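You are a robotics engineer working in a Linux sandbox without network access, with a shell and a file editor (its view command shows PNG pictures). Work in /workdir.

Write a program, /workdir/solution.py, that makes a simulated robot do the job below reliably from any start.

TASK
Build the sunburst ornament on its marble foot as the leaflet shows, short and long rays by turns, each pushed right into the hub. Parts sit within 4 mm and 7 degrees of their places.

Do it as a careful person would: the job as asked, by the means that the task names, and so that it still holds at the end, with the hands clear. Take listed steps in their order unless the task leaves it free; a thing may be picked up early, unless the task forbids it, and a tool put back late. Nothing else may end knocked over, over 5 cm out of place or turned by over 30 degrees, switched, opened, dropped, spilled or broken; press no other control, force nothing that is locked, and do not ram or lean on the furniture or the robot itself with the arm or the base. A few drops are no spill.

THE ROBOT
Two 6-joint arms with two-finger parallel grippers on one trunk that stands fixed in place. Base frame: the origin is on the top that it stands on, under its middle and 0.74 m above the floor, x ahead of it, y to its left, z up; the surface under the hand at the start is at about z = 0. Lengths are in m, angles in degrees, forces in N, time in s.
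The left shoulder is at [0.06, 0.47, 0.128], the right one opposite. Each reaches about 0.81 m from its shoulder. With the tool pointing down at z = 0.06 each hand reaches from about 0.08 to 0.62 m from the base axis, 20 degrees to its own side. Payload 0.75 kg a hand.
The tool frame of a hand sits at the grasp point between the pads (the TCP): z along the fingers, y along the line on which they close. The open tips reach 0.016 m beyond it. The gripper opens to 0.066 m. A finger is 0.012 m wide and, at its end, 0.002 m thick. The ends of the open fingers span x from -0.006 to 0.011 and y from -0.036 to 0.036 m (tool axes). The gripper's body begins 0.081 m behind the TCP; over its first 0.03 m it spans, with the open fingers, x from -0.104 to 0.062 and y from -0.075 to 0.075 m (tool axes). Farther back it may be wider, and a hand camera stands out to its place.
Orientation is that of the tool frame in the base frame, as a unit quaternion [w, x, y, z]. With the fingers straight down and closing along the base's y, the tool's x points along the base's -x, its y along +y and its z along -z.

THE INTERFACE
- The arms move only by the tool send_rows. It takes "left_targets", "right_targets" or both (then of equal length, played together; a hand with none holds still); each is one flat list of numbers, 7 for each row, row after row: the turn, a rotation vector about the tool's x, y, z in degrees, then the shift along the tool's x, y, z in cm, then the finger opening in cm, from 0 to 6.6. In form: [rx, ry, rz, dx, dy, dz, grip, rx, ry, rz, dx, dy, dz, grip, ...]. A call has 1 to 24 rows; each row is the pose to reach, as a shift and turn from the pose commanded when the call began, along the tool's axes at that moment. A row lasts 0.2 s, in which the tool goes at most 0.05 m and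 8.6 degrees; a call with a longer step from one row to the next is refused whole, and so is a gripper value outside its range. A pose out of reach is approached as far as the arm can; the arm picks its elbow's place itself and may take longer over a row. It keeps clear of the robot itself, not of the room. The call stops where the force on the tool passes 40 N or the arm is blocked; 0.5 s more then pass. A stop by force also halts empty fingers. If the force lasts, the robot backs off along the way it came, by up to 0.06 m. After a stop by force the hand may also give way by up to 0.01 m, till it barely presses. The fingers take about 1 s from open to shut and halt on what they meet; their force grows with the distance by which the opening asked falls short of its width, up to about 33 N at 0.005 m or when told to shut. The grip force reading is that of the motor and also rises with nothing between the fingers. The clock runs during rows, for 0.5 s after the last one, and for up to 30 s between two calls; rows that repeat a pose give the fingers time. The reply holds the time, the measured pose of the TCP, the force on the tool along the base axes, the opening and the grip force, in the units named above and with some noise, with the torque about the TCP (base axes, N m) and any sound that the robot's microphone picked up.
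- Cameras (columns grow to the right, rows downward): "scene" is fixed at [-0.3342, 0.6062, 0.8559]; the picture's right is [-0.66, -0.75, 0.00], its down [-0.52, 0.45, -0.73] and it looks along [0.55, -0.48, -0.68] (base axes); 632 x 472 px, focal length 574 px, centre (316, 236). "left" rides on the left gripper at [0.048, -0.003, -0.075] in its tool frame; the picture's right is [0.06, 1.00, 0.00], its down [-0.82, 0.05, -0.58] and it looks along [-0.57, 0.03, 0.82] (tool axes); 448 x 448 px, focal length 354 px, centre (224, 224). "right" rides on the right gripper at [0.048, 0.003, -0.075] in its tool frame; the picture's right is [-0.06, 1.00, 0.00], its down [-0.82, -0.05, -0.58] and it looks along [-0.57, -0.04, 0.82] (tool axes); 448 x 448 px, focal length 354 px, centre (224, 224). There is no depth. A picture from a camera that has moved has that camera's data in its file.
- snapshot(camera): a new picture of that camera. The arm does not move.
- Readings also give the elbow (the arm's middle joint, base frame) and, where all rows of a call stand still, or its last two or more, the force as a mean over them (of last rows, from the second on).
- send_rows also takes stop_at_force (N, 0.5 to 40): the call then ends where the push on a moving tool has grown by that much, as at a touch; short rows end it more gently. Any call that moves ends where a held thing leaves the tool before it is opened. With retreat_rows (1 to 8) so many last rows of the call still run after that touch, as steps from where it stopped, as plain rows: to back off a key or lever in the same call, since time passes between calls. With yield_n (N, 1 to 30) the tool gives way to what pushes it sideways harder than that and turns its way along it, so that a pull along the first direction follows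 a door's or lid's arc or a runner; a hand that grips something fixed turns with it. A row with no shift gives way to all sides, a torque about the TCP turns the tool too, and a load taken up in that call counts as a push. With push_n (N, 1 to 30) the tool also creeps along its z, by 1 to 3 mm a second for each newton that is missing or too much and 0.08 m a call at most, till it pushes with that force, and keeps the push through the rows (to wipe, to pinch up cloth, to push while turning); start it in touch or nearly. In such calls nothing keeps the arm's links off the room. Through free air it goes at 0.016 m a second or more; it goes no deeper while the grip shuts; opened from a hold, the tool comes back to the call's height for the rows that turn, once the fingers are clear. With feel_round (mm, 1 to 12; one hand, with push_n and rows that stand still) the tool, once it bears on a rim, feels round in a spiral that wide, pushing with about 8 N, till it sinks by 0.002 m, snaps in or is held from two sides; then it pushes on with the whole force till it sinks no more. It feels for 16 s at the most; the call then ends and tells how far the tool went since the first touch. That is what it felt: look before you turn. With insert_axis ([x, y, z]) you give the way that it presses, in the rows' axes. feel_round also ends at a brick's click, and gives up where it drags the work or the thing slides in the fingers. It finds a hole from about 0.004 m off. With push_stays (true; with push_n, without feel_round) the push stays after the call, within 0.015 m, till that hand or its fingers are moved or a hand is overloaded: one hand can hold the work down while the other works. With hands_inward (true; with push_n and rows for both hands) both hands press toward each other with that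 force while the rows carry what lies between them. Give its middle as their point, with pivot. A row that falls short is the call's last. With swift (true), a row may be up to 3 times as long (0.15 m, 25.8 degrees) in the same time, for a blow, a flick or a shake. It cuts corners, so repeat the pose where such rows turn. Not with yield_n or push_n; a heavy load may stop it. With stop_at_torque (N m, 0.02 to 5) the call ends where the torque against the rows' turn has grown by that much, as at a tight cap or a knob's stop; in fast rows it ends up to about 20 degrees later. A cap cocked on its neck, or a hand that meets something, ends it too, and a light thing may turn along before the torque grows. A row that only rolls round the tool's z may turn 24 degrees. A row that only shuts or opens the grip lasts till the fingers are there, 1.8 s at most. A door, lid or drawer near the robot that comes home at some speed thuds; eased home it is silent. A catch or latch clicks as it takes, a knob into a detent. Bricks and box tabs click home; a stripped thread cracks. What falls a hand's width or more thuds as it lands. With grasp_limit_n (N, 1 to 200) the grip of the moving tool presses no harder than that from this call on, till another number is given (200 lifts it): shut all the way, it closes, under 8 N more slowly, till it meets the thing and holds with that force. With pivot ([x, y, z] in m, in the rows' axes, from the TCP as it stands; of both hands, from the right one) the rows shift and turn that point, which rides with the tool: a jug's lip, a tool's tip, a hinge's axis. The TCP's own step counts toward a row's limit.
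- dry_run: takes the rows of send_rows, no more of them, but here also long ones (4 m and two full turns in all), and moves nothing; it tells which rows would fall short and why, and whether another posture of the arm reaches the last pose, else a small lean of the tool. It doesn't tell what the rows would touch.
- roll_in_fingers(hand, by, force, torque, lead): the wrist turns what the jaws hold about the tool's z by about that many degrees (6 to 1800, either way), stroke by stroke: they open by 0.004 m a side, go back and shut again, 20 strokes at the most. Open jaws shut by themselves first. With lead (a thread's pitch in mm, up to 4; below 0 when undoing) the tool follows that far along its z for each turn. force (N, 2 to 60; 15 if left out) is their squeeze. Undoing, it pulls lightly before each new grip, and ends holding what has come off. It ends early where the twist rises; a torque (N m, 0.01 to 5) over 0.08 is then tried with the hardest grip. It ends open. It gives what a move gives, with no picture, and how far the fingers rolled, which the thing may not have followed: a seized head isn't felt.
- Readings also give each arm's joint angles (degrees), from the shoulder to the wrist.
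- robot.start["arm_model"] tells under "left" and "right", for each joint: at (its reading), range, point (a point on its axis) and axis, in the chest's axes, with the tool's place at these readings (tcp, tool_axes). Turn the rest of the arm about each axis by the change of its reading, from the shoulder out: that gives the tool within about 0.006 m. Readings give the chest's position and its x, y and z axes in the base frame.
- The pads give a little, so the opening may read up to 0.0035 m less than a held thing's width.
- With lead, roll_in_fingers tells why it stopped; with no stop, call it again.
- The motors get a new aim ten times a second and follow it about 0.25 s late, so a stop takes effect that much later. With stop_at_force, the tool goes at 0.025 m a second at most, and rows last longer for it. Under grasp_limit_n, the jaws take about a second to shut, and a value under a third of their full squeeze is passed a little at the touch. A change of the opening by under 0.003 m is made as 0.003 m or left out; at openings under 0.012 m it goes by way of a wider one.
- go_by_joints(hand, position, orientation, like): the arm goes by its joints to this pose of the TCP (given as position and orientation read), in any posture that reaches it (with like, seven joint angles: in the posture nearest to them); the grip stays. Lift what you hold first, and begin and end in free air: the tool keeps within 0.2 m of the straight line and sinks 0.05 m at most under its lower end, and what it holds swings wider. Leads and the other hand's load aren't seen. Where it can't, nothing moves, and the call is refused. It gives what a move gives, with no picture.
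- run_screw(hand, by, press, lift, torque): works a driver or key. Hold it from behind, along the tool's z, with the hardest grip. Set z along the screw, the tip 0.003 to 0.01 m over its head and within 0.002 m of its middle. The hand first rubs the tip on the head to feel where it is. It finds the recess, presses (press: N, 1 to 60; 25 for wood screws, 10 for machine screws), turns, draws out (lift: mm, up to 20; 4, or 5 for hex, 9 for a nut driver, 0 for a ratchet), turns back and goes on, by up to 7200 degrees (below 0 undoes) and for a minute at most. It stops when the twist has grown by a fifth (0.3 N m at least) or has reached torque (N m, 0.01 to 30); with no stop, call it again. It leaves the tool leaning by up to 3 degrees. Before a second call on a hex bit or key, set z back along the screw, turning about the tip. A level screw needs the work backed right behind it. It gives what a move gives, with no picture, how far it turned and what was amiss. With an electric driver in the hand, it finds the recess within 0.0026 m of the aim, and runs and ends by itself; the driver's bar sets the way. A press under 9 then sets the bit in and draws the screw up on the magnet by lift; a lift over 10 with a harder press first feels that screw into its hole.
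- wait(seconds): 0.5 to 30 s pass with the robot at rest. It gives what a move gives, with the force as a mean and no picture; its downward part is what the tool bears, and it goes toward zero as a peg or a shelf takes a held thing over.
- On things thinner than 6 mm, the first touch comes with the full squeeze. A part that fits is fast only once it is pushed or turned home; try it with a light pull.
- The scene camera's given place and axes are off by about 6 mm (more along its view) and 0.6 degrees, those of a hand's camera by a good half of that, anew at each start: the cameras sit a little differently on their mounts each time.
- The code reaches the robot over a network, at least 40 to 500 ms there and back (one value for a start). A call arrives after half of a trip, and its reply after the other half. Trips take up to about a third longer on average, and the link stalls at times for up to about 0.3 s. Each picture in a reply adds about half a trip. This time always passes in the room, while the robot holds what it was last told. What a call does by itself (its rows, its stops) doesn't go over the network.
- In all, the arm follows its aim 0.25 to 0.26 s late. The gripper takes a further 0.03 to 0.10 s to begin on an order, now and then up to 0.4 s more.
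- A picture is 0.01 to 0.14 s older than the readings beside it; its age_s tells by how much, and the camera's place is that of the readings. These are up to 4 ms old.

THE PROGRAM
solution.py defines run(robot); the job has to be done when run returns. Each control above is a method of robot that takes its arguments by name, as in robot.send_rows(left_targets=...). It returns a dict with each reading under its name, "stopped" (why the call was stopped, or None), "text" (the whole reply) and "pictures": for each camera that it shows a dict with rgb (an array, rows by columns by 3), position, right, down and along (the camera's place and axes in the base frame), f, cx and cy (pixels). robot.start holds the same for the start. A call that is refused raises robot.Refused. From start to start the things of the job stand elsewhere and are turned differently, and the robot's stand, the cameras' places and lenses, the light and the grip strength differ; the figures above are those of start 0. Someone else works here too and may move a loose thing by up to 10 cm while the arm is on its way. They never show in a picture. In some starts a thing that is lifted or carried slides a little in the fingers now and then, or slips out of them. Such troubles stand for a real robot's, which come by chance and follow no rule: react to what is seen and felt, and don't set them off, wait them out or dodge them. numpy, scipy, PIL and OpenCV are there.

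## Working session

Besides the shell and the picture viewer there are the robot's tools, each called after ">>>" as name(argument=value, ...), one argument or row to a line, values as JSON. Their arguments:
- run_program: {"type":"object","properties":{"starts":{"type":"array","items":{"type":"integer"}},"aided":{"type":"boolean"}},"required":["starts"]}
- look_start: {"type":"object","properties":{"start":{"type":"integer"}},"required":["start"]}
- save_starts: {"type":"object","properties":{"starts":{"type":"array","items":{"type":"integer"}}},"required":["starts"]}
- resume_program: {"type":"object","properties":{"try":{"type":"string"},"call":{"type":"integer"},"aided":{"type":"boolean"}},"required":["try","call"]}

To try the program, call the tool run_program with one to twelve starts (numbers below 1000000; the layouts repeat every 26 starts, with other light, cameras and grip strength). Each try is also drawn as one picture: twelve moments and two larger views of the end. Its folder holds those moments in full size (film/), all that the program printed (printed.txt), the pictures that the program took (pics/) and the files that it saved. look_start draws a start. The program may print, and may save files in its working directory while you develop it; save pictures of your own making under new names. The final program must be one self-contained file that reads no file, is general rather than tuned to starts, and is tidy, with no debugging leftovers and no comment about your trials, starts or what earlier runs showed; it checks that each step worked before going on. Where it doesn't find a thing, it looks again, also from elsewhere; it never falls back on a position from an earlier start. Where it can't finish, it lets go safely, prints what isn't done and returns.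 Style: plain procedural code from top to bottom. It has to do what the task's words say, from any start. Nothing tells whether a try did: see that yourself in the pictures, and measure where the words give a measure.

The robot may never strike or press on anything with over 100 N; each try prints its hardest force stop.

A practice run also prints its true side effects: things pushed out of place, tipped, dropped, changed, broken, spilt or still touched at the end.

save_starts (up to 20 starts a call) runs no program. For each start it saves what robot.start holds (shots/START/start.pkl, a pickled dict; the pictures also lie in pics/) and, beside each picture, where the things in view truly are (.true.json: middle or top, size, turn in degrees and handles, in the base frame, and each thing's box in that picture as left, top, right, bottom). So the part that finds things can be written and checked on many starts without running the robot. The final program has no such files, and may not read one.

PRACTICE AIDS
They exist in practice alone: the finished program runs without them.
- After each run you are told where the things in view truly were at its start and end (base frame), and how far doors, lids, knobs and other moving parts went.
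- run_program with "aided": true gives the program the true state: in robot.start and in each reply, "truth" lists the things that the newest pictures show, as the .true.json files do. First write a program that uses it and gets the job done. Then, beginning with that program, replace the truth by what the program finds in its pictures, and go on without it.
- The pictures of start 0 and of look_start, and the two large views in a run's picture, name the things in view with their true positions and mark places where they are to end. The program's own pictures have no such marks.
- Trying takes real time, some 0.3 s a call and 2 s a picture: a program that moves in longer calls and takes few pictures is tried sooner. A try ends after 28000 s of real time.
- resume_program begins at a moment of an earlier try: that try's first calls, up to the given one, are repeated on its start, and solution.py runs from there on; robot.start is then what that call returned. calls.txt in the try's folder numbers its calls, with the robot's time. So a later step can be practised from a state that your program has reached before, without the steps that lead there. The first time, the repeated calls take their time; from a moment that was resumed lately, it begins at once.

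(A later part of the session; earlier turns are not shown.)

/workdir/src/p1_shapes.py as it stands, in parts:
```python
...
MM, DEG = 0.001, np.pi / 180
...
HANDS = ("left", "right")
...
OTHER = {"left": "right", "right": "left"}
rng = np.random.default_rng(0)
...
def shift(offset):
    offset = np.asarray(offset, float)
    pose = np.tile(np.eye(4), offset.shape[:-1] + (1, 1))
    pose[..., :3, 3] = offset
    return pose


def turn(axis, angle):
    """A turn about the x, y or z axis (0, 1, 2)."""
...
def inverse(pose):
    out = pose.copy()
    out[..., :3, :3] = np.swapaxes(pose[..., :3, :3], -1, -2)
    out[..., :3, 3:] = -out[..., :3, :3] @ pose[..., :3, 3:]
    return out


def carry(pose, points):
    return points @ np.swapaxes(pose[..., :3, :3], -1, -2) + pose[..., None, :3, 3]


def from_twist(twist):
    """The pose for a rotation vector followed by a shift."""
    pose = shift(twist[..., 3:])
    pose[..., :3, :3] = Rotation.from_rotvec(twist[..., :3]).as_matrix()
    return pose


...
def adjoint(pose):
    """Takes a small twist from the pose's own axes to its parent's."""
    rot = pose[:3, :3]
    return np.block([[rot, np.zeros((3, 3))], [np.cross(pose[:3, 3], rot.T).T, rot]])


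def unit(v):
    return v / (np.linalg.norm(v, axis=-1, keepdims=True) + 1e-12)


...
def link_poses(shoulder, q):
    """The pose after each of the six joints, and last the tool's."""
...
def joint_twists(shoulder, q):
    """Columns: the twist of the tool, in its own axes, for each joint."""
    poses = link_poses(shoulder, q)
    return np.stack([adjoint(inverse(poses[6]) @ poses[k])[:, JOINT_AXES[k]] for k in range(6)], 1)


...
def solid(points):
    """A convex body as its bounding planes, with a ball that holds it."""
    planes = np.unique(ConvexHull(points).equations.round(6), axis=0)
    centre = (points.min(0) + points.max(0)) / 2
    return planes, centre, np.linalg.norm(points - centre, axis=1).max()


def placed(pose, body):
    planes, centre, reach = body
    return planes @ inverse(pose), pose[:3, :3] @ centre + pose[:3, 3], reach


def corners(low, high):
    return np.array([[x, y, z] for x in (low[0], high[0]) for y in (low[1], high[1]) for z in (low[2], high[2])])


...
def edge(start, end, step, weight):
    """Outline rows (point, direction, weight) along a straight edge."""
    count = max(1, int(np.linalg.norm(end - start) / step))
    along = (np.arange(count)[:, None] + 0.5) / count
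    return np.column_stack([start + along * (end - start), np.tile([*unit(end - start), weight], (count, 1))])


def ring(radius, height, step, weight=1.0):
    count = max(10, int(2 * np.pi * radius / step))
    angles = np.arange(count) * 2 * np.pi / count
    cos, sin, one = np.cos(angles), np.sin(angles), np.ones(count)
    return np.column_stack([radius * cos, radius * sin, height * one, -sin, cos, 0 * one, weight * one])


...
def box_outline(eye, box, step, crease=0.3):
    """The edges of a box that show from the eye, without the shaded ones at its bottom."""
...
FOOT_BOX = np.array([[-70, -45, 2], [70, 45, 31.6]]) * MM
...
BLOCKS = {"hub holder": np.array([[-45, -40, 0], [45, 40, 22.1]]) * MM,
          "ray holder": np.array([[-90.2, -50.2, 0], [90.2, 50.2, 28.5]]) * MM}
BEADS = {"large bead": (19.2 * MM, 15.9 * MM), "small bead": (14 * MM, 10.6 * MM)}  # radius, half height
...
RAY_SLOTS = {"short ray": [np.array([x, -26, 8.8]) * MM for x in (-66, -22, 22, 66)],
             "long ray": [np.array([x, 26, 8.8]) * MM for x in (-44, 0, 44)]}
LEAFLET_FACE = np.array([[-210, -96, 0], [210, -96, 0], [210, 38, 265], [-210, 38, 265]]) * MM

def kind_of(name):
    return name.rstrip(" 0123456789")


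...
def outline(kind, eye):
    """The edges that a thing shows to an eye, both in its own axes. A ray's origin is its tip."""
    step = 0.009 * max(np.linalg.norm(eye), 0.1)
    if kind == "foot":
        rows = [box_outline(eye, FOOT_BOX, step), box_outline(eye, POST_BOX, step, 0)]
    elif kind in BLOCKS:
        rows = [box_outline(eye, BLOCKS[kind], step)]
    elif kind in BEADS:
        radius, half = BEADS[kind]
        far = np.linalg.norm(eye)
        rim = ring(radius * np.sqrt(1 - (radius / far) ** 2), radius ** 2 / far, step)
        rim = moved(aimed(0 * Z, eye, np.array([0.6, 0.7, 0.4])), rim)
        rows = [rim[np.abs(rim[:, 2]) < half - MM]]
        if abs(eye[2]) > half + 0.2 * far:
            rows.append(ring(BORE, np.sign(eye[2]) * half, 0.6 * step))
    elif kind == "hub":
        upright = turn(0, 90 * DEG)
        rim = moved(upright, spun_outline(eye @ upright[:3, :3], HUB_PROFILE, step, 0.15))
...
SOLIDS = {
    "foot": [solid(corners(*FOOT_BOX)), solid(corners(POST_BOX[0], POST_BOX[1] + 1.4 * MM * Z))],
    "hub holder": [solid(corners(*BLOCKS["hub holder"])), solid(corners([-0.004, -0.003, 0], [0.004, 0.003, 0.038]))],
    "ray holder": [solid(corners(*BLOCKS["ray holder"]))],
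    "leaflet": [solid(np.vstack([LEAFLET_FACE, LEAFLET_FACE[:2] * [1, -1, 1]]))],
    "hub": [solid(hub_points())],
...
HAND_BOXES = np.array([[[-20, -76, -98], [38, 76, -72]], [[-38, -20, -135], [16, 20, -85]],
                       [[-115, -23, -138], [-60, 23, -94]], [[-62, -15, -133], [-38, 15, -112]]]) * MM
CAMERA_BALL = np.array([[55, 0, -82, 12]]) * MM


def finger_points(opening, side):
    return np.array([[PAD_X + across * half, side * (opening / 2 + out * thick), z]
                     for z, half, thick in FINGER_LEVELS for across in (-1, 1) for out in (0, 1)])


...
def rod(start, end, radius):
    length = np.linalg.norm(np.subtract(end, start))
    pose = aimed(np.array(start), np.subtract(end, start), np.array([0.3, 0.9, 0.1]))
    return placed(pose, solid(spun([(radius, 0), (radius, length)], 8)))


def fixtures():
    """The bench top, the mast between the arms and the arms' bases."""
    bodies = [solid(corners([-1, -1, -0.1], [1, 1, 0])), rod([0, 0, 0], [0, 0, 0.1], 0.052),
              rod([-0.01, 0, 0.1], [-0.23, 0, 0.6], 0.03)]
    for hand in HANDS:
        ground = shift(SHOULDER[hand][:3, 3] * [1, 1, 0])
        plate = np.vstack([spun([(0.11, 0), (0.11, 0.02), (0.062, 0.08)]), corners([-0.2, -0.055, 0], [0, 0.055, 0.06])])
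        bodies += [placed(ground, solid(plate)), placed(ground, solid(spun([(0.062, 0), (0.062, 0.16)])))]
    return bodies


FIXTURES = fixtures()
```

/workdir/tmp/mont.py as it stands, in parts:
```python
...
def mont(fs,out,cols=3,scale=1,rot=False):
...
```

```bash
cd /workdir; python3 -c "
import sys; sys.path.insert(0,'tmp')
import pickle; from mont import mont
L=pickle.load(open('runs/012_start0/log.pkl','rb'))
print(len(L),[(t,h) for t,h,r in L])
ims=[r['pictures'][h]['rgb'] for t,h,r in L]
mont(ims[::3][:20],'tmp/m.png',5,0.75)
"
```

```text
45 [('hub', 'left'), ('hub', 'left'), ('hub', 'left'), ('hub', 'left'), ('hub', 'left'), ('hub', 'left'), ('hub', 'left'), ('hub', 'left'), ('hub', 'left'), ('hub', 'left'), ('hub', 'left'), ('hub', 'left'), ('post', 'left'), ('post', 'left'), ('post', 'left'), ('post', 'left'), ('post', 'left'), ('post', 'left'), ('lbead', 'right'), ('lbead', 'right'), ('lbead', 'right'), ('rays', 'right'), ('rays', 'right'), ('rays', 'right'), ('rays', 'right'), ('rays', 'right'), ('rays', 'right'), ('rays', 'right'), ('rays', 'right'), ('rays', 'right'), ('rays', 'right'), ('rays', 'right'), ('rays', 'right'), ('grip', 'right'), ('own', 'left'), ('grip', 'right'), ('own', 'left'), ('grip', 'right'), ('own', 'left'), ('grip', 'right'), ('own', 'left'), ('grip', 'right'), ('own', 'left'), ('grip', 'right'), ('own', 'left')]
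```

View /workdir/tmp/m.png

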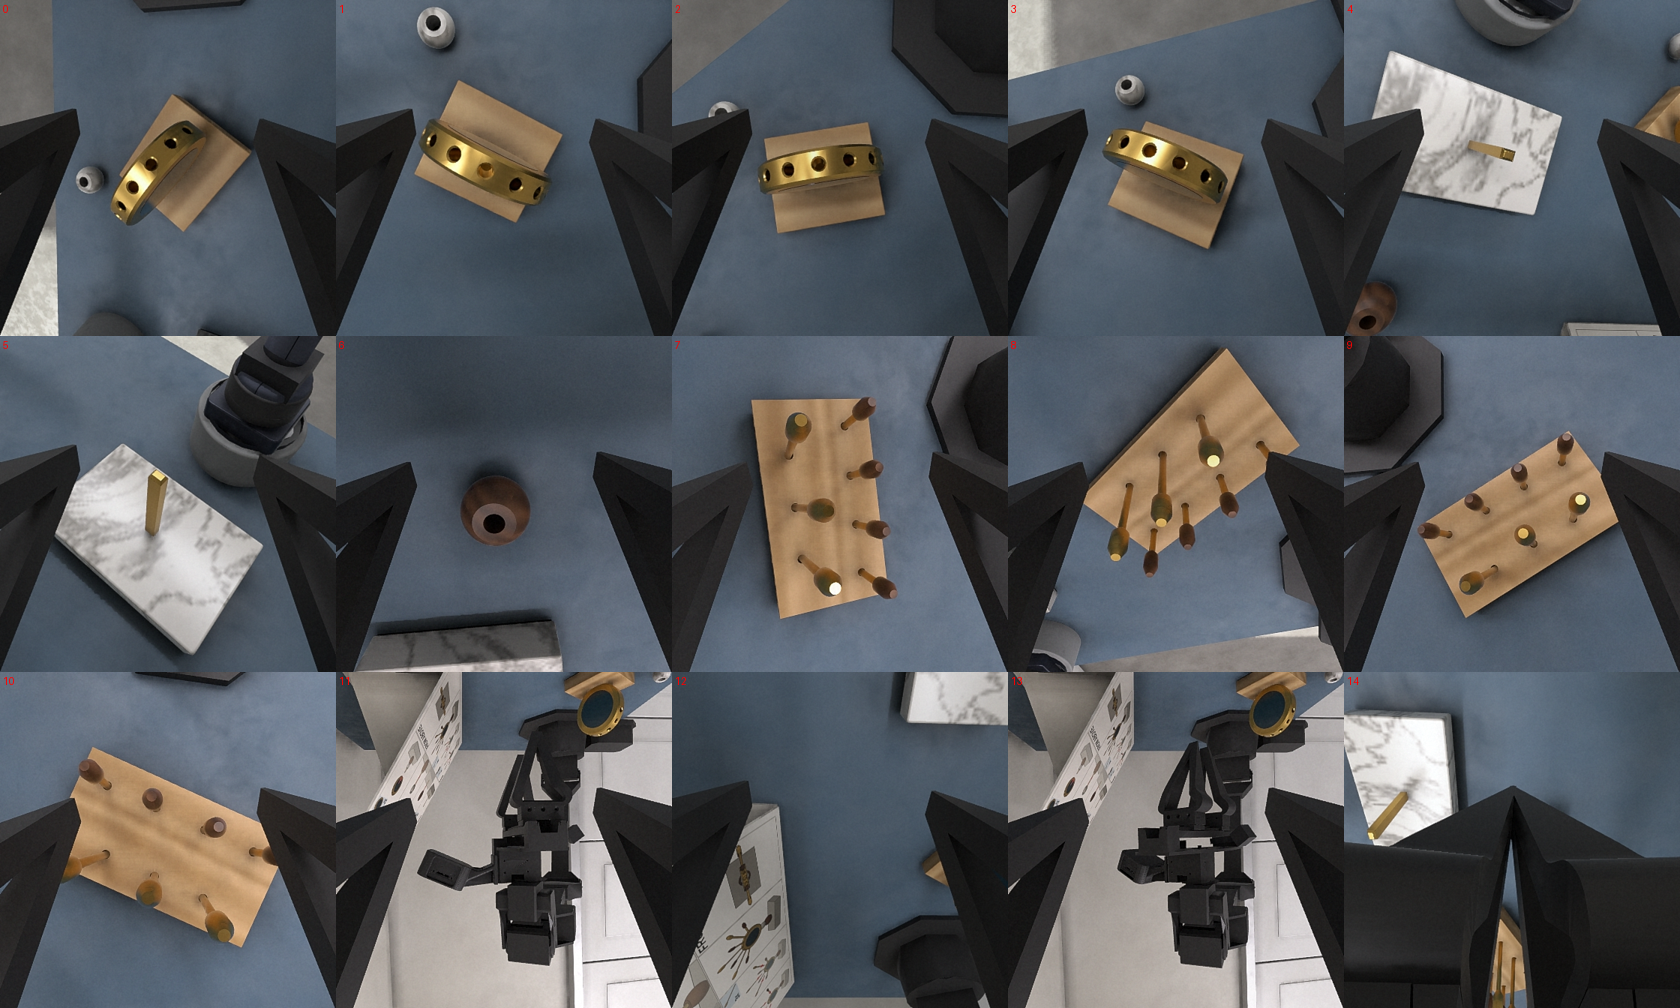

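```bash
cd /workdir; python3 -c "
import sys; sys.path.insert(0,'tmp')
import pickle; from mont import mont
ims=[pickle.load(open(f'shots/{s}/start.pkl','rb'))['pictures']['scene']['rgb'] for s in (1,2,3,4,6,7,8,9,10,11,19,22,25,31,13,17)]
mont(ims,'tmp/m.png',4,0.7)
s=pickle.load(open('shots/1/start.pkl','rb')); print(s.keys()); print(s['arm_model']); print({k:v for k,v in s['pictures']['left'].items() if k!='rgb'}); print(s['text'])
"
```

```text
dict_keys(['stopped', 'text', 't', 'left_position', 'left_orientation', 'left_contact_force', 'left_wrist_torque', 'left_gripper_width', 'left_finger_force', 'left_joint angles', 'left_elbow', 'right_position', 'right_orientation', 'right_contact_force', 'right_wrist_torque', 'right_gripper_width', 'right_finger_force', 'right_joint angles', 'right_elbow', 'chest position', 'chest axes', 'pictures', 'arm_model'])
{'left': {'at': [0.17, -3.82, 0.0, 99.22, -0.18, 85.48, -0.06], 'range': [[-175.0, 175.0], [-104.0, 70.0], [0.0, 0.0], [2.0, 178.0], [-175.0, 175.0], [-105.0, 126.0], [-175.0, 175.0]], 'point': [[0.06, 0.47, -0.048], [0.06, 0.47, 0.0], [0.06, 0.47, 0.0], [0.0994, 0.4699, 0.3033], [0.2985, 0.4693, 0.2845], [0.3981, 0.469, 0.2751], [0.3965, 0.4694, 0.1704]], 'axis': [[0.0, 0.0, -1.0], [0.0029, 1.0, 0.0], [0.0, 0.0, 0.0], [0.0029, 1.0, 0.0], [-0.9956, 0.0029, 0.0941], [0.0032, 1.0, 0.0031], [0.0153, -0.0032, 0.9999]], 'slides': [False, False, False, False, False, False, False], 'tcp': [0.3951, 0.4697, 0.0754], 'tool_axes': [[-0.9999, 0.0034, 0.0145], [0.0034, 1.0, 0.0031], [-0.0145, 0.0032, -0.9999]]}, 'right': {'at': [37.03, -4.96, 0.0, 73.78, 0.09, 111.86, 36.83], 'range': [[-175.0, 175.0], [-104.0, 70.0], [0.0, 0.0], [2.0, 178.0], [-175.0, 175.0], [-105.0, 126.0], [-175.0, 175.0]], 'point': [[0.06, -0.47, -0.048], [0.06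, -0.47, 0.0], [0.06, -0.47, 0.0], [0.0866, -0.4499, 0.3041], [0.2355, -0.3376, 0.3763], [0.31, -0.2814, 0.4125], [0.3089, -0.2821, 0.3077]], 'axis': [[0.0, 0.0, 1.0], [-0.6023, 0.7983, 0.0], [0.0, 0.0, 0.0], [-0.6023, 0.7983, 0.0], [0.7444, 0.5616, 0.3613], [-0.6027, 0.798, 0.0014], [-0.0103, -0.006, -0.9999]], 'slides': [False, False, False, False, False, False, False], 'tcp': [0.308, -0.2826, 0.2127], 'tool_axes': [[-1.0, -0.0032, 0.0095], [-0.0032, 1.0, -0.006], [-0.0095, -0.006, -0.9999]]}}
{'position': array([0.3489, 0.4662, 0.2791]), 'right': array([-0.0576,  0.9983,  0.0036]), 'down': array([0.8245, 0.0455, 0.564 ]), 'along': array([ 0.563 ,  0.0354, -0.8258]), 'f': 353.9, 'cx': 224.0, 'cy': 224.0, 'age_s': 0.041}
t: 0.0
left_position: [0.3949, 0.4697, 0.2035]
left_orientation: [-0.007, 0.002, 1.0, 0.002]
left_contact_force: [0.0, 0.4, -0.2]
left_wrist_torque: [0.0, -0.02, 0.01]
left_gripper_width: 0.066
left_finger_force: 0.1
left_joint angles: [0.2, -3.8, 0.0, 99.2, -0.2, 85.5, -0.1]
left_elbow: [0.0989, 0.4703, 0.4312]
right_position: [0.3079, -0.2826, 0.3407]
right_orientation: [-0.004, -0.002, 1.0, -0.003]
right_contact_force: [0.0, 1.1, 0.1]
right_wrist_torque: [-0.03, 0.01, -0.02]
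right_gripper_width: 0.066
right_finger_force: 0.0
right_joint angles: [37.0, -5.0, 0.0, 73.8, 0.1, 111.9, 36.8]
right_elbow: [0.0871, -0.4501, 0.432]
chest position: [-0.0002, 0.0001, 0.1281]
chest axes: [[1.0, 0.0, 0.0], [0.0, 1.0, 0.0], [0.0, 0.0, 1.0]]
```

View /workdir/tmp/m.png

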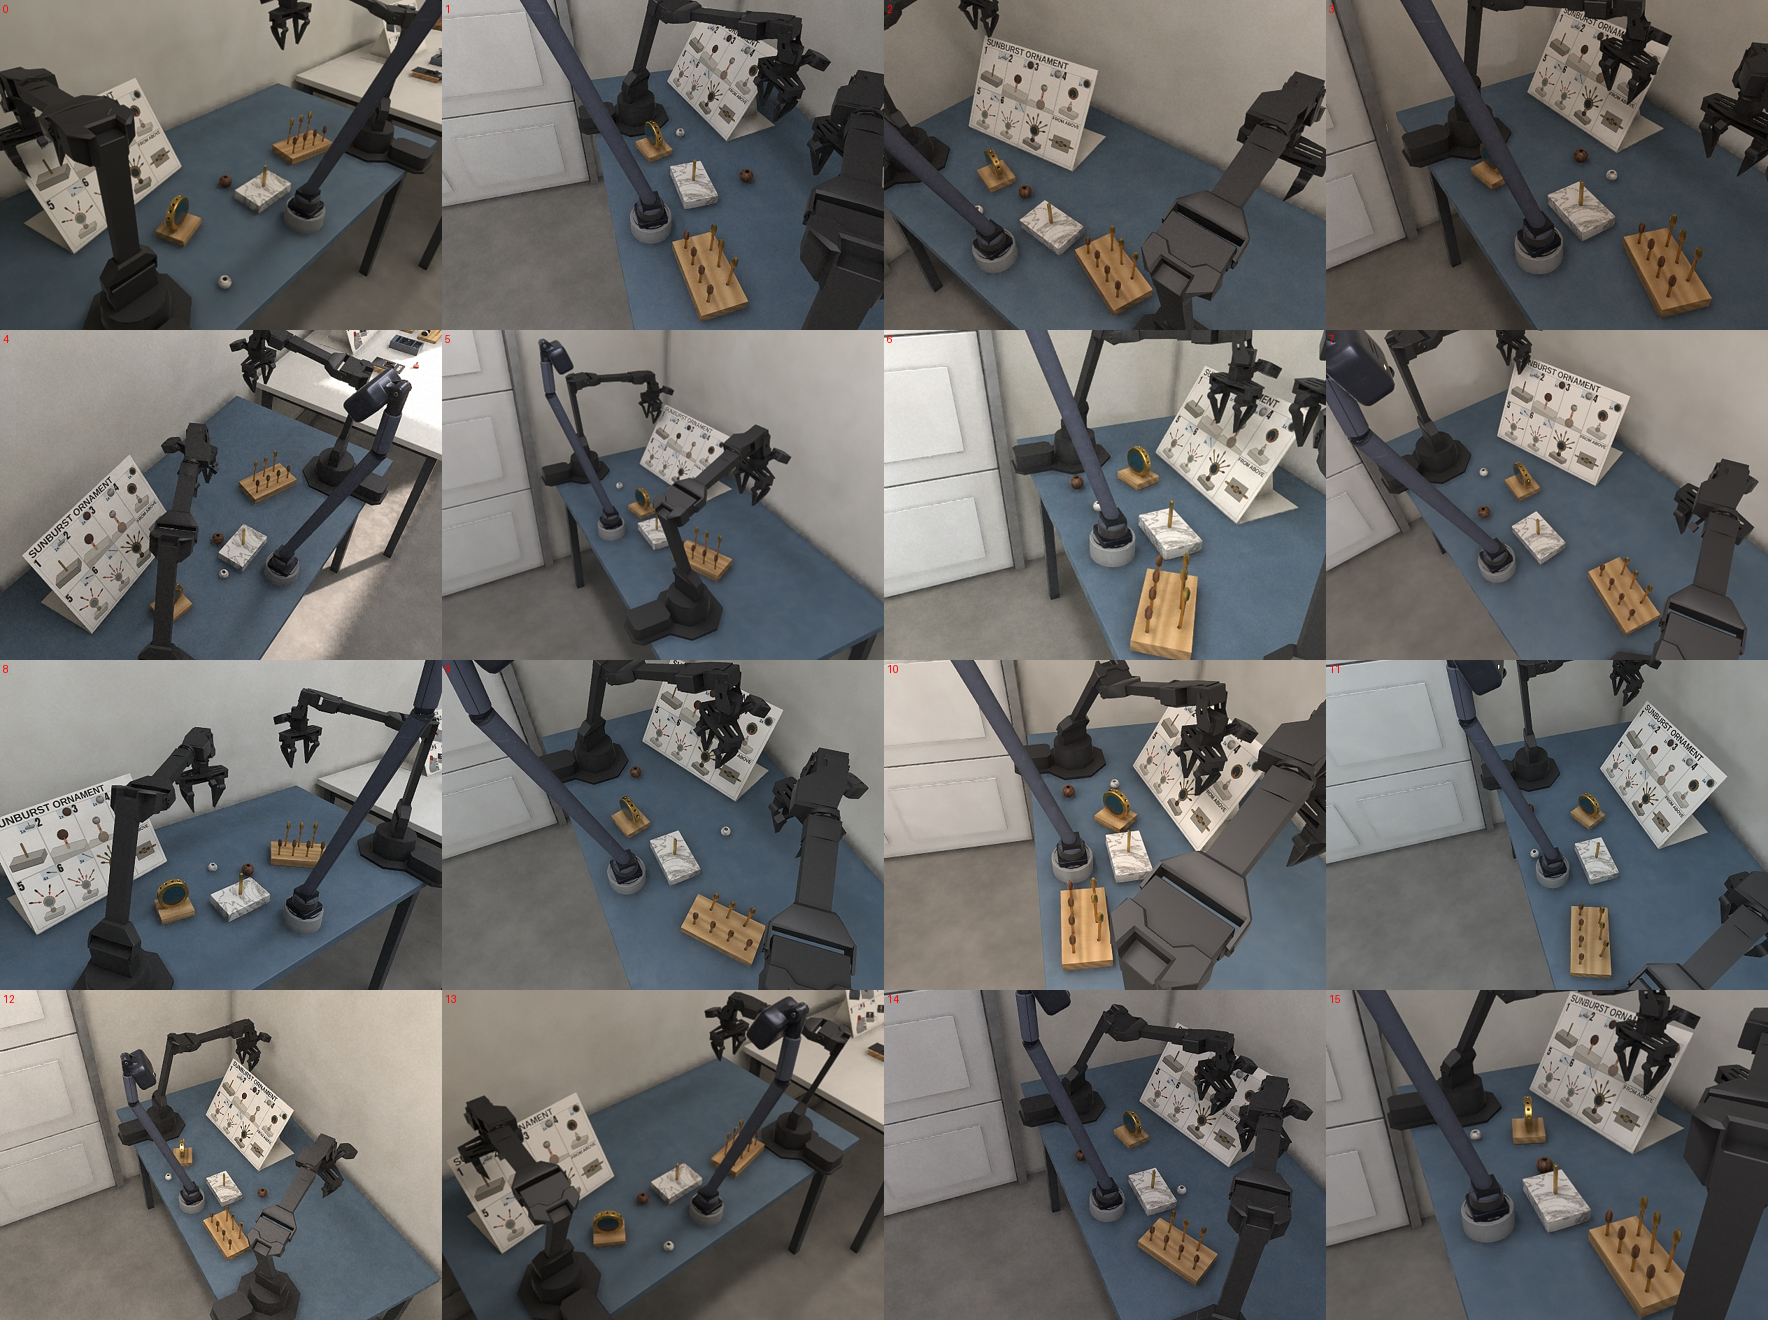

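```bash
cd /workdir; cat > tmp/col.py <<'E'
import pickle,json,glob,numpy as np,cv2
np.set_printoptions(precision=2,suppress=True,linewidth=170)
rows={}
for d in sorted(glob.glob('shots/*')):
    s=pickle.load(open(d+'/start.pkl','rb'))
    for cam in ('scene','left','right'):
        c=s['pictures'][cam]; l=np.log(cv2.GaussianBlur(c['rgb'].astype(np.float32),(0,0),1)+8)
        F=np.dstack([l[...,0]-l[...,2],l[...,1]-(l[...,0]+l[...,2])/2,l.mean(2)])
        m=F[...,0]<np.percentile(F[...,0],5)+0.15; tab=np.median(F[m],0)
        rows.setdefault('table '+cam,[]).append(tab)
        try: T=json.load(open(d+f'/pics/000_{cam}.true.json'))['things']
        except Exception as e: continue
        R=np.stack([c['right'],c['down'],c['along']],1)
        for t in T:
            if 'ray'==t['name'][-3:]: continue
            x0,y0,x1,y1=t['box']; w,h=x1-x0,y1-y0
            if w<10 or h<10: continue
            P=F[y0+h//4:y1-h//4,x0+w//4:x1-w//4].reshape(-1,3); P=P[P[:,0]>tab[0]+0.2]
            if len(P)>10: rows.setdefault(t['name'],[]).append(np.median(P,0)-tab)
for k,v in rows.items(): print(k,len(v),*np.percentile(v,[3,15,50,85,97],axis=0).T)
z=[ [t['foot_top_z'][0] for t in json.load(open(f))['things'] if t['name']=='ray holder'] for f in glob.glob('shots/*/pics/000_scene.true.json')]; print(z)
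E
python3 tmp/col.py
```

```text
Traceback (most recent call last):
  File "/workdir/tmp/col.py", line 16, in <module>
    x0,y0,x1,y1=t['box']; w,h=x1-x0,y1-y0
                ~^^^^^^^
KeyError: 'box'
```

```bash
cd /workdir; sed -i "s/if 'ray'==t\['name'\]\[-3:\]: continue/if 'ray'==t['name'][-3:] or 'box' not in t: continue/" tmp/col.py; python3 tmp/col.py
```

```text
table scene 26 [-0.33 -0.29 -0.26 -0.19 -0.18] [-0.01 -0.    0.01  0.02  0.03] [4.32 4.4  4.5  4.62 4.7 ]
large bead 27 [0.73 0.75 0.78 0.8  0.82] [-0.06 -0.06 -0.05 -0.05 -0.05] [-0.58 -0.47 -0.36 -0.29 -0.27]
small bead 29 [0.31 0.31 0.32 0.33 0.34] [-0.01 -0.01 -0.01 -0.01 -0.01] [0.31 0.39 0.47 0.56 0.62]
round hub 25 [0.46 0.62 0.84 0.99 1.06] [0.04 0.08 0.13 0.16 0.17] [-0.59 -0.53 -0.31  0.01  0.37]
leaflet 53 [0.27 0.3  0.34 0.35 0.35] [-0.02 -0.01 -0.01 -0.01 -0.  ] [-0.86 -0.14  0.51  0.69  0.77]
ray holder 30 [0.71 0.82 0.84 0.86 0.87] [0.02 0.04 0.04 0.05 0.05] [-0.19  0.19  0.26  0.31  0.36]
marble foot 19 [0.32 0.32 0.33 0.34 0.34] [-0.01 -0.01 -0.01 -0.01 -0.01] [0.67 0.68 0.7  0.72 0.73]
hub holder 23 [0.63 0.81 0.83 0.84 0.86] [0.02 0.04 0.04 0.05 0.05] [-0.32 -0.02  0.08  0.13  0.2 ]
table left 26 [-0.35 -0.28 -0.24 -0.13  0.  ] [-0.01 -0.01  0.01  0.02  0.04] [4.15 4.28 4.47 4.63 4.71]
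table right 26 [-0.31 -0.29 -0.24 -0.18 -0.14] [-0.01 -0.    0.01  0.02  0.03] [4.41 4.48 4.57 4.68 4.75]
[[0.0], [0.0], [0.0], [0.0], [0.0], [0.0], [0.0], [0.0], [0.0], [0.0], [0.0], [0.0], [0.0], [0.0], [0.0], [0.0], [0.0], [0.0], [0.0], [0.0], [0.0], [0.0], [0.0], [0.0], [0.0], [0.0]]
```

```bash
cd /workdir; python3 - <<'E'
import re
s=open('src/p1_shapes.py').read()
s=s.replace("[210, 38, 265], [-210, 38, 265]]","[210, 48, 265], [-210, 48, 265]]").replace("[-0.23, 0, 0.6], 0.03)","[-0.15, 0, 0.6], 0.03)")
open('src/p1_shapes.py','w').write(s)
E
cat > src/p2_vision.py <<'E'


# ---------------------------------------------------------------- what is known
# Every frame has a pose in its parent's axes (the bench, a hand or another thing) and six rows
# in one shared covariance. The rows of a hand are the errors of its six joint readings.

RAYS = [f"{kind} {k}" for kind in RAY_SLOTS for k in range(len(RAY_SLOTS[kind]))]
THINGS = ["foot", *BLOCKS, "leaflet", *BEADS, "hub", *RAYS]
FRAMES = [*HANDS, "left base", "right base", "left camera", "right camera", *THINGS]
ROWS = {name: slice(6 * k, 6 * k + 6) for k, name in enumerate(FRAMES)}
covariance = np.zeros((6 * len(FRAMES), 6 * len(FRAMES)))
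poses, parents = {}, {}
arms = {hand: SimpleNamespace(read=None, error=np.zeros(6), opening=0.066) for hand in HANDS}


def spread(tilt, yaw, across, along):
    """A covariance from degrees about x and y, about z, and millimetres across and along z."""
    return np.diag(np.array([tilt * DEG, tilt * DEG, yaw * DEG, across * MM, across * MM, along * MM]) ** 2)


def doubt_afresh(name, block):
    covariance[ROWS[name]] = covariance[:, ROWS[name]] = 0
    covariance[ROWS[name], ROWS[name]] = block


def doubt_more(name, block):
    covariance[ROWS[name], ROWS[name]] += block


def note(name, parent, pose, block):
    poses[name], parents[name] = pose, parent
    doubt_afresh(name, block)


def doubt_arms():
    for hand in HANDS:
        doubt_afresh(hand, np.diag(np.array([0.8, 0.8, 0.8, 2.2, 2.2, 2.2]) * DEG) ** 2)
        doubt_afresh(hand + " base", spread(0.25, 0.25, 3, 1.5))
        doubt_afresh(hand + " camera", spread(0.35, 0.35, 1.2, 3))


def joints(hand):
    """The true joint angles."""
    return arms[hand].read + arms[hand].error


def tool_at(hand, q):
    return link_poses(poses[hand + " base"], q)[6]


def where(name):
    if name is None:
        return np.eye(4)
    return tool_at(name, joints(name)) if name in HANDS else where(parents[name]) @ poses[name]


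def leverage(name):
    """How a frame moves, in its own axes, with each row of the covariance."""
    if name is None:
        return np.zeros((6, len(covariance)))
    parent = name + " base" if name in HANDS else parents[name]
    rows = adjoint(inverse(where(name)) @ where(parent)) @ leverage(parent)
    rows[:, ROWS[name]] += joint_twists(where(parent), joints(name)) if name in HANDS else np.eye(6)
    return rows


def relative(name, other):
    """The pose of one frame in the axes of another, and its leverage."""
    pose = inverse(where(other)) @ where(name)
    return pose, leverage(name) - adjoint(inverse(pose)) @ leverage(other)


def hand_over(name, parent):
    """Lets a thing ride with another parent from now on."""
    pose, rows = relative(name, parent)
    change = np.eye(len(covariance))
    change[ROWS[name]] = rows
    covariance[:] = change @ covariance @ change.T
    poses[name], parents[name] = pose, parent


def learn(rows, misfit, noise):
    """A Kalman update with a measurement that is linear in the rows."""
    gain = np.linalg.solve(rows @ covariance @ rows.T + noise, rows @ covariance).T
    keep = np.eye(len(covariance)) - gain @ rows
    covariance[:] = keep @ covariance @ keep.T + gain @ noise @ gain.T
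    step = gain @ misfit
    for hand in HANDS:
        arms[hand].error = arms[hand].error + step[ROWS[hand]]
    for name in poses:
        poses[name] = poses[name] @ from_twist(step[ROWS[name]])


def rides_on(name, parent):
    return name is not None and (name == parent or rides_on(parents.get(name), parent))


def thing_bodies(names):
    return [placed(where(name), body) for name in names for body in SOLIDS[kind_of(name)]]


def finger_bodies(hand):
    return [placed(where(hand), solid(finger_points(arms[hand].opening, side))) for side in (-1, 1)]


def arm_bodies(hand):
    frames = link_poses(poses[hand + " base"], joints(hand))
    links = [rod(carry(frames[k], np.array([start]))[0], carry(frames[k], np.array([end]))[0], radius)
             for k, start, end, radius in LINKS]
    return links + [placed(frames[6], body) for body in HAND_BODIES] + finger_bodies(hand)


def found_things():
    return [name for name in THINGS if name in poses]


def in_the_way(hand, name):
    """The bodies that may hide a thing from a hand's camera, but for that hand's fingers."""
    return FIXTURES[1:] + arm_bodies(OTHER[hand]) + thing_bodies(n for n in found_things() if n != name)


# ---------------------------------------------------------------- seeing

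def hidden(eye, points, bodies, margin):
    """Which points lie behind or in one of the bodies, these grown by the margin."""
    out = np.zeros(len(points), bool)
    for planes, _, _ in bodies:
        at_eye = planes[:, :3] @ eye + planes[:, 3] - margin
        at_point = points @ planes[:, :3].T + planes[:, 3] - margin
        crossing = at_eye / (at_eye - at_point + 1e-12)
        enters = np.where(at_eye > 0, np.where(at_point < 0, crossing, 2), 0).max(1)
        leaves = np.where((at_eye <= 0) & (at_point > 0), crossing, 1).min(1)
        out |= enters < leaves
    return out


def pixels(picture, points):
    return points[..., :2] / np.maximum(points[..., 2:], 1e-3) * picture.focal + picture.centre


def in_frame(picture, spots, border):
    return (np.abs(spots - picture.centre) < picture.centre - border).all(-1)


def showing(picture, kind, pose, camera, bodies):
    """The outline rows that show of a thing at this pose in the camera's axes, and their share."""
    eye = inverse(pose)[:3, 3]
    rows = outline(kind, eye)
    points = carry(pose, rows[:, :3])
    seen = in_frame(picture, pixels(picture, points), 6) & ~hidden(camera[:3, 3], carry(camera, points), bodies, MM)
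    if len(SOLIDS[kind]) > 1:
        seen &= ~hidden(eye, rows[:, :3], SOLIDS[kind], -0.4 * MM)
    return rows[seen], rows[seen, 6].sum() / rows[:, 6].sum()


def edge_geometry(picture, pose, rows):
    """Pixels of outline rows, their normals, and how far a twist of the thing moves them that way."""
    points, directions = carry(pose, rows[:, :3]), rows[:, 3:6] @ pose[:3, :3].T
    spots = pixels(picture, points)
    normals = unit(pixels(picture, points + 1e-4 * directions) - spots)[:, ::-1] * [1, -1]
    inward = -(normals * points[:, :2]).sum(1) / points[:, 2]
    pull = np.column_stack([normals, inward]) * picture.focal / points[:, 2:] @ pose[:3, :3]
    return spots, normals, np.hstack([np.cross(rows[:, :3], pull), pull])


def edge_strengths(picture, spots, normals, reach):
    """Along each normal, every half pixel: how clearly (0 to 1) an edge runs across it."""
    steps = np.arange(-2 * reach - 1, 2 * reach + 2) / 2
    grid = (spots[:, None] + steps[:, None] * normals[:, None]).astype(np.float32)
    aside = (normals[:, None, ::-1] * [1, -1]).astype(np.float32)
    lines = [cv2.remap(picture.smooth, grid + k * aside, None, cv2.INTER_LINEAR, borderMode=cv2.BORDER_REPLICATE)
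             for k in (-1.2, 0, 1.2)]
    mean = sum(lines) / 3
    across = np.linalg.norm(mean[:, 2:] - mean[:, :-2], axis=2)
    along = np.linalg.norm(lines[2] - lines[0], axis=2)[:, 1:-1] / 2.4
    clear = across ** 2 / (across ** 2 + picture.grain ** 2 + 2 * along ** 2)
    peaks = (across[:, 1:-1] >= across[:, :-2]) & (across[:, 1:-1] > across[:, 2:])
    bend = np.minimum(across[:, :-2] - 2 * across[:, 1:-1] + across[:, 2:], -1e-6)
    places = steps[2:-2] + 0.25 * np.clip((across[:, :-2] - across[:, 2:]) / bend, -2, 2)
    rank = across / (across + 0.3 * cv2.dilate(across, np.ones((1, 13))) + 1e-6) * 1.3
    return places, peaks * (clear * rank)[:, 1:-1]


def best_guesses(picture, pose, rows, prior):
    """A few unlike twists within the prior that put the outline on edges."""
    spots, normals, moves = edge_geometry(picture, pose, rows)
    sway = np.sqrt(np.einsum("ij,jk,ik->i", moves, prior, moves).mean())
    if sway < 0.6:
        return [np.zeros(6)]
    reach = int(min(3 * sway + 4, 60))
    _, strengths = edge_strengths(picture, spots, normals, reach)
    root = np.linalg.cholesky(prior + 1e-14 * np.eye(6))
    tries = rng.normal(size=(1500, 6))
    for blur in np.geomspace(max(sway / 3, 0.8), 0.8, 4):
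        field = cv2.GaussianBlur(strengths.astype(np.float32), (0, 1), 2 * blur) * 5 * blur
        offsets = tries @ (moves @ root).T
        columns = np.clip(np.rint(2 * offsets).astype(int) + 2 * reach - 1, 0, field.shape[1] - 1)
        scores = np.tanh(field)[np.arange(len(rows)), columns] @ rows[:, 6] / rows[:, 6].sum()
        scores -= 0.004 * (tries ** 2).sum(1)
        leaders = []
        while len(leaders) < 6 and scores.max() > -9:
            leaders.append(tries[scores.argmax()])
            scores[np.abs(offsets - offsets[scores.argmax()]).mean(1) < blur] = -9
        local = np.linalg.inv(np.eye(6) + (moves @ root).T @ (moves @ root) / len(rows) / (0.5 * blur) ** 2)
        tries = np.vstack([leaders, *(rng.multivariate_normal(k, local, 200) for k in leaders)])
    return [root @ k for k in leaders[:3]]


def settle(picture, start, twist, rows, prior):
    """Draws the outline onto the nearest edges: the twist, its weight and the share on edges."""
    stiffness = np.linalg.inv(prior + 1e-14 * np.eye(6))
    for slack in (1.5, 1.0, 0.7, 0.5):
        spots, normals, moves = edge_geometry(picture, start @ from_twist(twist), rows)
        places, strengths = edge_strengths(picture, spots, normals, 4)
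        merit = strengths / (1 + (places / slack) ** 2 / 2) ** 2
        pick = np.arange(len(rows)), merit.argmax(1)
        weights = rows[:, 6] * merit[pick]
        worth = weights * min(0.3, 16 / rows[:, 6].sum()) / 0.3 ** 2
        weight = moves.T * worth @ moves
        pull = moves.T * worth @ places[pick]
        measured = weight @ twist + pull
        twist = np.linalg.solve(weight + stiffness, measured)
    return SimpleNamespace(twist=twist, weight=weight, measured=measured,
                           support=weights.sum() / rows[:, 6].sum(), strain=twist @ stiffness @ twist)


def fit(picture, name, prior):
    """The best fit of a thing's outline within the prior; None if too little of it should show."""
    camera, kind = where(picture.hand + " camera"), kind_of(name)
    start, bodies = inverse(camera) @ where(name), in_the_way(picture.hand, name) + finger_bodies(picture.hand)
    rows, share = showing(picture, kind, start, camera, bodies)
    if len(rows) < 12 or share < 0.2:
        return None
    fits = []
    for guess in best_guesses(picture, start, rows, prior):
        rows, share = showing(picture, kind, start @ from_twist(guess), camera, bodies)
        if len(rows) >= 12:
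            fits.append(settle(picture, start, guess, rows, prior))
    return max(fits, key=lambda one: one.support - 0.004 * one.strain, default=None)


def model_noise(picture, name):
    """What no fit gets rid of: the readings' noise, and distance judged from a size."""
    eye = inverse(relative(name, picture.hand + " camera")[0])[:3, 3]
    far, noise = np.linalg.norm(eye), spread(0.08, 0.08, 0.08, 0.08)
    depth = far * (0.1 * MM + 0.15 * far / picture.focal) / SOLIDS[kind_of(name)][0][2]
    noise[3:, 3:] += depth ** 2 * np.outer(unit(eye), unit(eye)) + (0.0004 * far) ** 2 * np.eye(3)
    return noise


def sight(picture, name, leeway=()):
    """Learns a thing's pose from a picture: True if seen, False if missed, None if it can't show.

    Where the thing isn't as believed, it is sought within each further leeway in turn.
    """
    for extra in (np.zeros((6, 6)), *leeway):
        rows, noise = relative(name, picture.hand + " camera")[1], model_noise(picture, name)
        found = fit(picture, name, rows @ covariance @ rows.T + noise + extra)
        if found is None:
            return None
        if found.support > 0.42 and found.strain < 20:
            values, vectors = np.linalg.eigh(found.weight)
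            roots = np.sqrt(np.maximum(values, 1e-3))
            whiten = roots[:, None] * vectors.T
            doubt_more(name, extra)
            learn(whiten @ rows, vectors.T @ found.measured / roots, np.eye(6) + whiten @ noise @ whiten.T)
            return True
    return False


def picture_from(hand, data):
    """Prepares a picture: edges are sought in the roots of its colours, things by their tint."""
    smooth = cv2.GaussianBlur(16 * np.sqrt(data["rgb"].astype(np.float32) + 10), (0, 0), 0.7)
    logs = np.log(cv2.GaussianBlur(data["rgb"].astype(np.float32), (0, 0), 1) + 8)
    warmth, light = logs[..., 0] - logs[..., 2], logs.mean(2)
    warmth -= np.percentile(warmth, 12)
    light -= np.median(light[warmth < 0.05])
    tints = np.select([warmth < 0.17, (warmth > 0.55) & (light < -0.12), warmth > 0.55, light > -0.1],
                      [TABLE, BROWN, WOOD, PALE], DULL)
    grain = 1.5 + 2.5 * np.median(np.linalg.norm(np.diff(smooth, axis=0), axis=2))
    return SimpleNamespace(hand=hand, smooth=smooth, tints=tints, grain=grain, focal=data["f"],
                           centre=np.array([data["cx"], data["cy"]]) - 0.5)


TABLE, PALE, WOOD, BROWN, DULL, UNSEEN = range(6)
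LOOKS = {  # how well each tint suits a thing's surface, and the bench around it
    "foot": [-1, 1, -0.5, -0.5, 0, 0.1], "leaflet": [-1, 1, -0.3, -0.3, 0.3, 0.2],
    "hub holder": [-1, -1, 1, 0.6, 0, 0.1], "ray holder": [-1, -1, 1, 0.6, 0, 0.1],
    "large bead": [-1, -0.3, 0.5, 1, 0.3, 0], "small bead": [-1, 1, -0.5, -0.5, 0.4, 0],
}
AROUND = [1, -0.2, -0.5, -0.3, 0, 0.2]


def marks(kind):
    """Points on a thing that stands on the bench and points just around it."""
    if kind in BEADS:
        radius = BEADS[kind][0]
        return ring(0.7 * radius, 0, 1)[:, :3], ring(1.3 * radius + 2 * MM, 0, 1)[:, :3]
    grid = np.array([(u, v) for u in np.linspace(-1, 1, 7) for v in np.linspace(-1, 1, 5)])
    border = grid[np.abs(grid).max(1) == 1]
    if kind == "leaflet":
        low, high = LEAFLET_FACE[0], LEAFLET_FACE[2]
        on_face = [(low + high) / 2 + (high - low) / 2 * spots[:, [0, 1, 1]] for spots in (0.94 * grid, 1.07 * border)]
        return on_face[0], np.maximum(on_face[1][border[:, 1] < 0.9], [-1, -1, 0])
    half = (FOOT_BOX if kind == "foot" else BLOCKS[kind])[1]
    return (np.column_stack([grid * (half[:2] - 4 * MM), np.full(len(grid), half[2])]),
            np.column_stack([border * (half[:2] + 14 * MM), np.full(len(border), half[2] / 2)]))


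def likeness(picture, kind, stands):
    """How much the picture looks like this thing standing at each of these poses, 1 at best."""
    to_camera, total = inverse(where(picture.hand + " camera")) @ stands, []
    for points, merits in zip(marks(kind), (LOOKS[kind], AROUND)):
        spots = np.rint(pixels(picture, carry(to_camera, points))).astype(int)
        spots[~in_frame(picture, spots, 1)] = 0
        total.append(np.array(merits)[picture.tints[spots[..., 1], spots[..., 0]]].mean(-1))
    return np.minimum(*total) * 0.6 + 0.2 * sum(total)


def mask_fingers(picture):
    for side in (-1, 1):
        points = carry(inverse(poses[picture.hand + " camera"]), finger_points(arms[picture.hand].opening, side))
        hull = cv2.convexHull(np.clip(pixels(picture, points), -1e4, 1e4).astype(np.int32))
        picture.tints[cv2.fillConvexPoly(np.zeros(picture.tints.shape, np.uint8), hull, 1) > 0] = UNSEEN
    picture.tints[0, 0] = UNSEEN


def likely_stand(picture, kind):
    """The pose on the bench at which the picture looks most like this thing, and how much."""
    step, height = (0.005, BEADS[kind][1]) if kind in BEADS else (0.016, 0)
    yaws = np.array([0.0]) if kind in BEADS else np.arange(-170, 0, 15) * DEG
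    xs = np.arange(0.28, 0.6, step) if kind == "leaflet" else np.arange(-0.1, 0.46, step)
    tries = np.stack(np.meshgrid(xs, np.arange(-0.55, 0.62, step), yaws), -1).reshape(-1, 3)
    to_camera = inverse(where(picture.hand + " camera"))
    tries = tries[in_frame(picture, pixels(picture, carry(to_camera, tries * [1, 1, 0])), -60)]
    if len(tries) == 0:
        return np.eye(4), 0
    for scale in (0.5, 0.25, 0):
        stands = shift(tries * [1, 1, 0] + height * Z) @ turn(2, tries[:, 2])
        scores = likeness(picture, kind, stands)
        leaders = tries[np.argsort(-scores)[:10]]
        tries = (leaders + scale * rng.normal(size=(60, 10, 3)) * [step, step, 0.25]).reshape(-1, 3)
    return stands[scores.argmax()], scores.max()
E
python3 - <<'E'
s=open('/workdir/src/p1_shapes.py').read()
s=s.replace('''CAMERA_BALL = np.array([[55, 0, -82, 12]]) * MM
''','''CAMERA_BALL = np.array([[55, 0, -82, 12]]) * MM
HAND_BODIES = [solid(corners(*box)) for box in HAND_BOXES] + [solid(corners([0.04, -0.012, -0.094], [0.067, 0.012, -0.07]))]
LINKS = [(1, (0, 0, 0), (0, 0, 0.3), 0.04), (2, (0, 0, 0), (0.3, 0, 0), 0.04),  # joint, from, to, radius
         (4, (-0.02, 0, 0), (0.085, 0, 0), 0.04)]
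''')
s=s.replace('''    elif kind in BLOCKS:
        rows = [box_outline(eye, BLOCKS[kind], step)]
''','''    elif kind in BLOCKS:
        rows = [box_outline(eye, BLOCKS[kind], step)]
    elif kind == "leaflet":
        rows = [edge(LEAFLET_FACE[k - 1], LEAFLET_FACE[k], 2 * step, 1.0) for k in range(4)]
''')
open('/workdir/src/p1_shapes.py','w').write(s)
E
```

```text
(no output)
```

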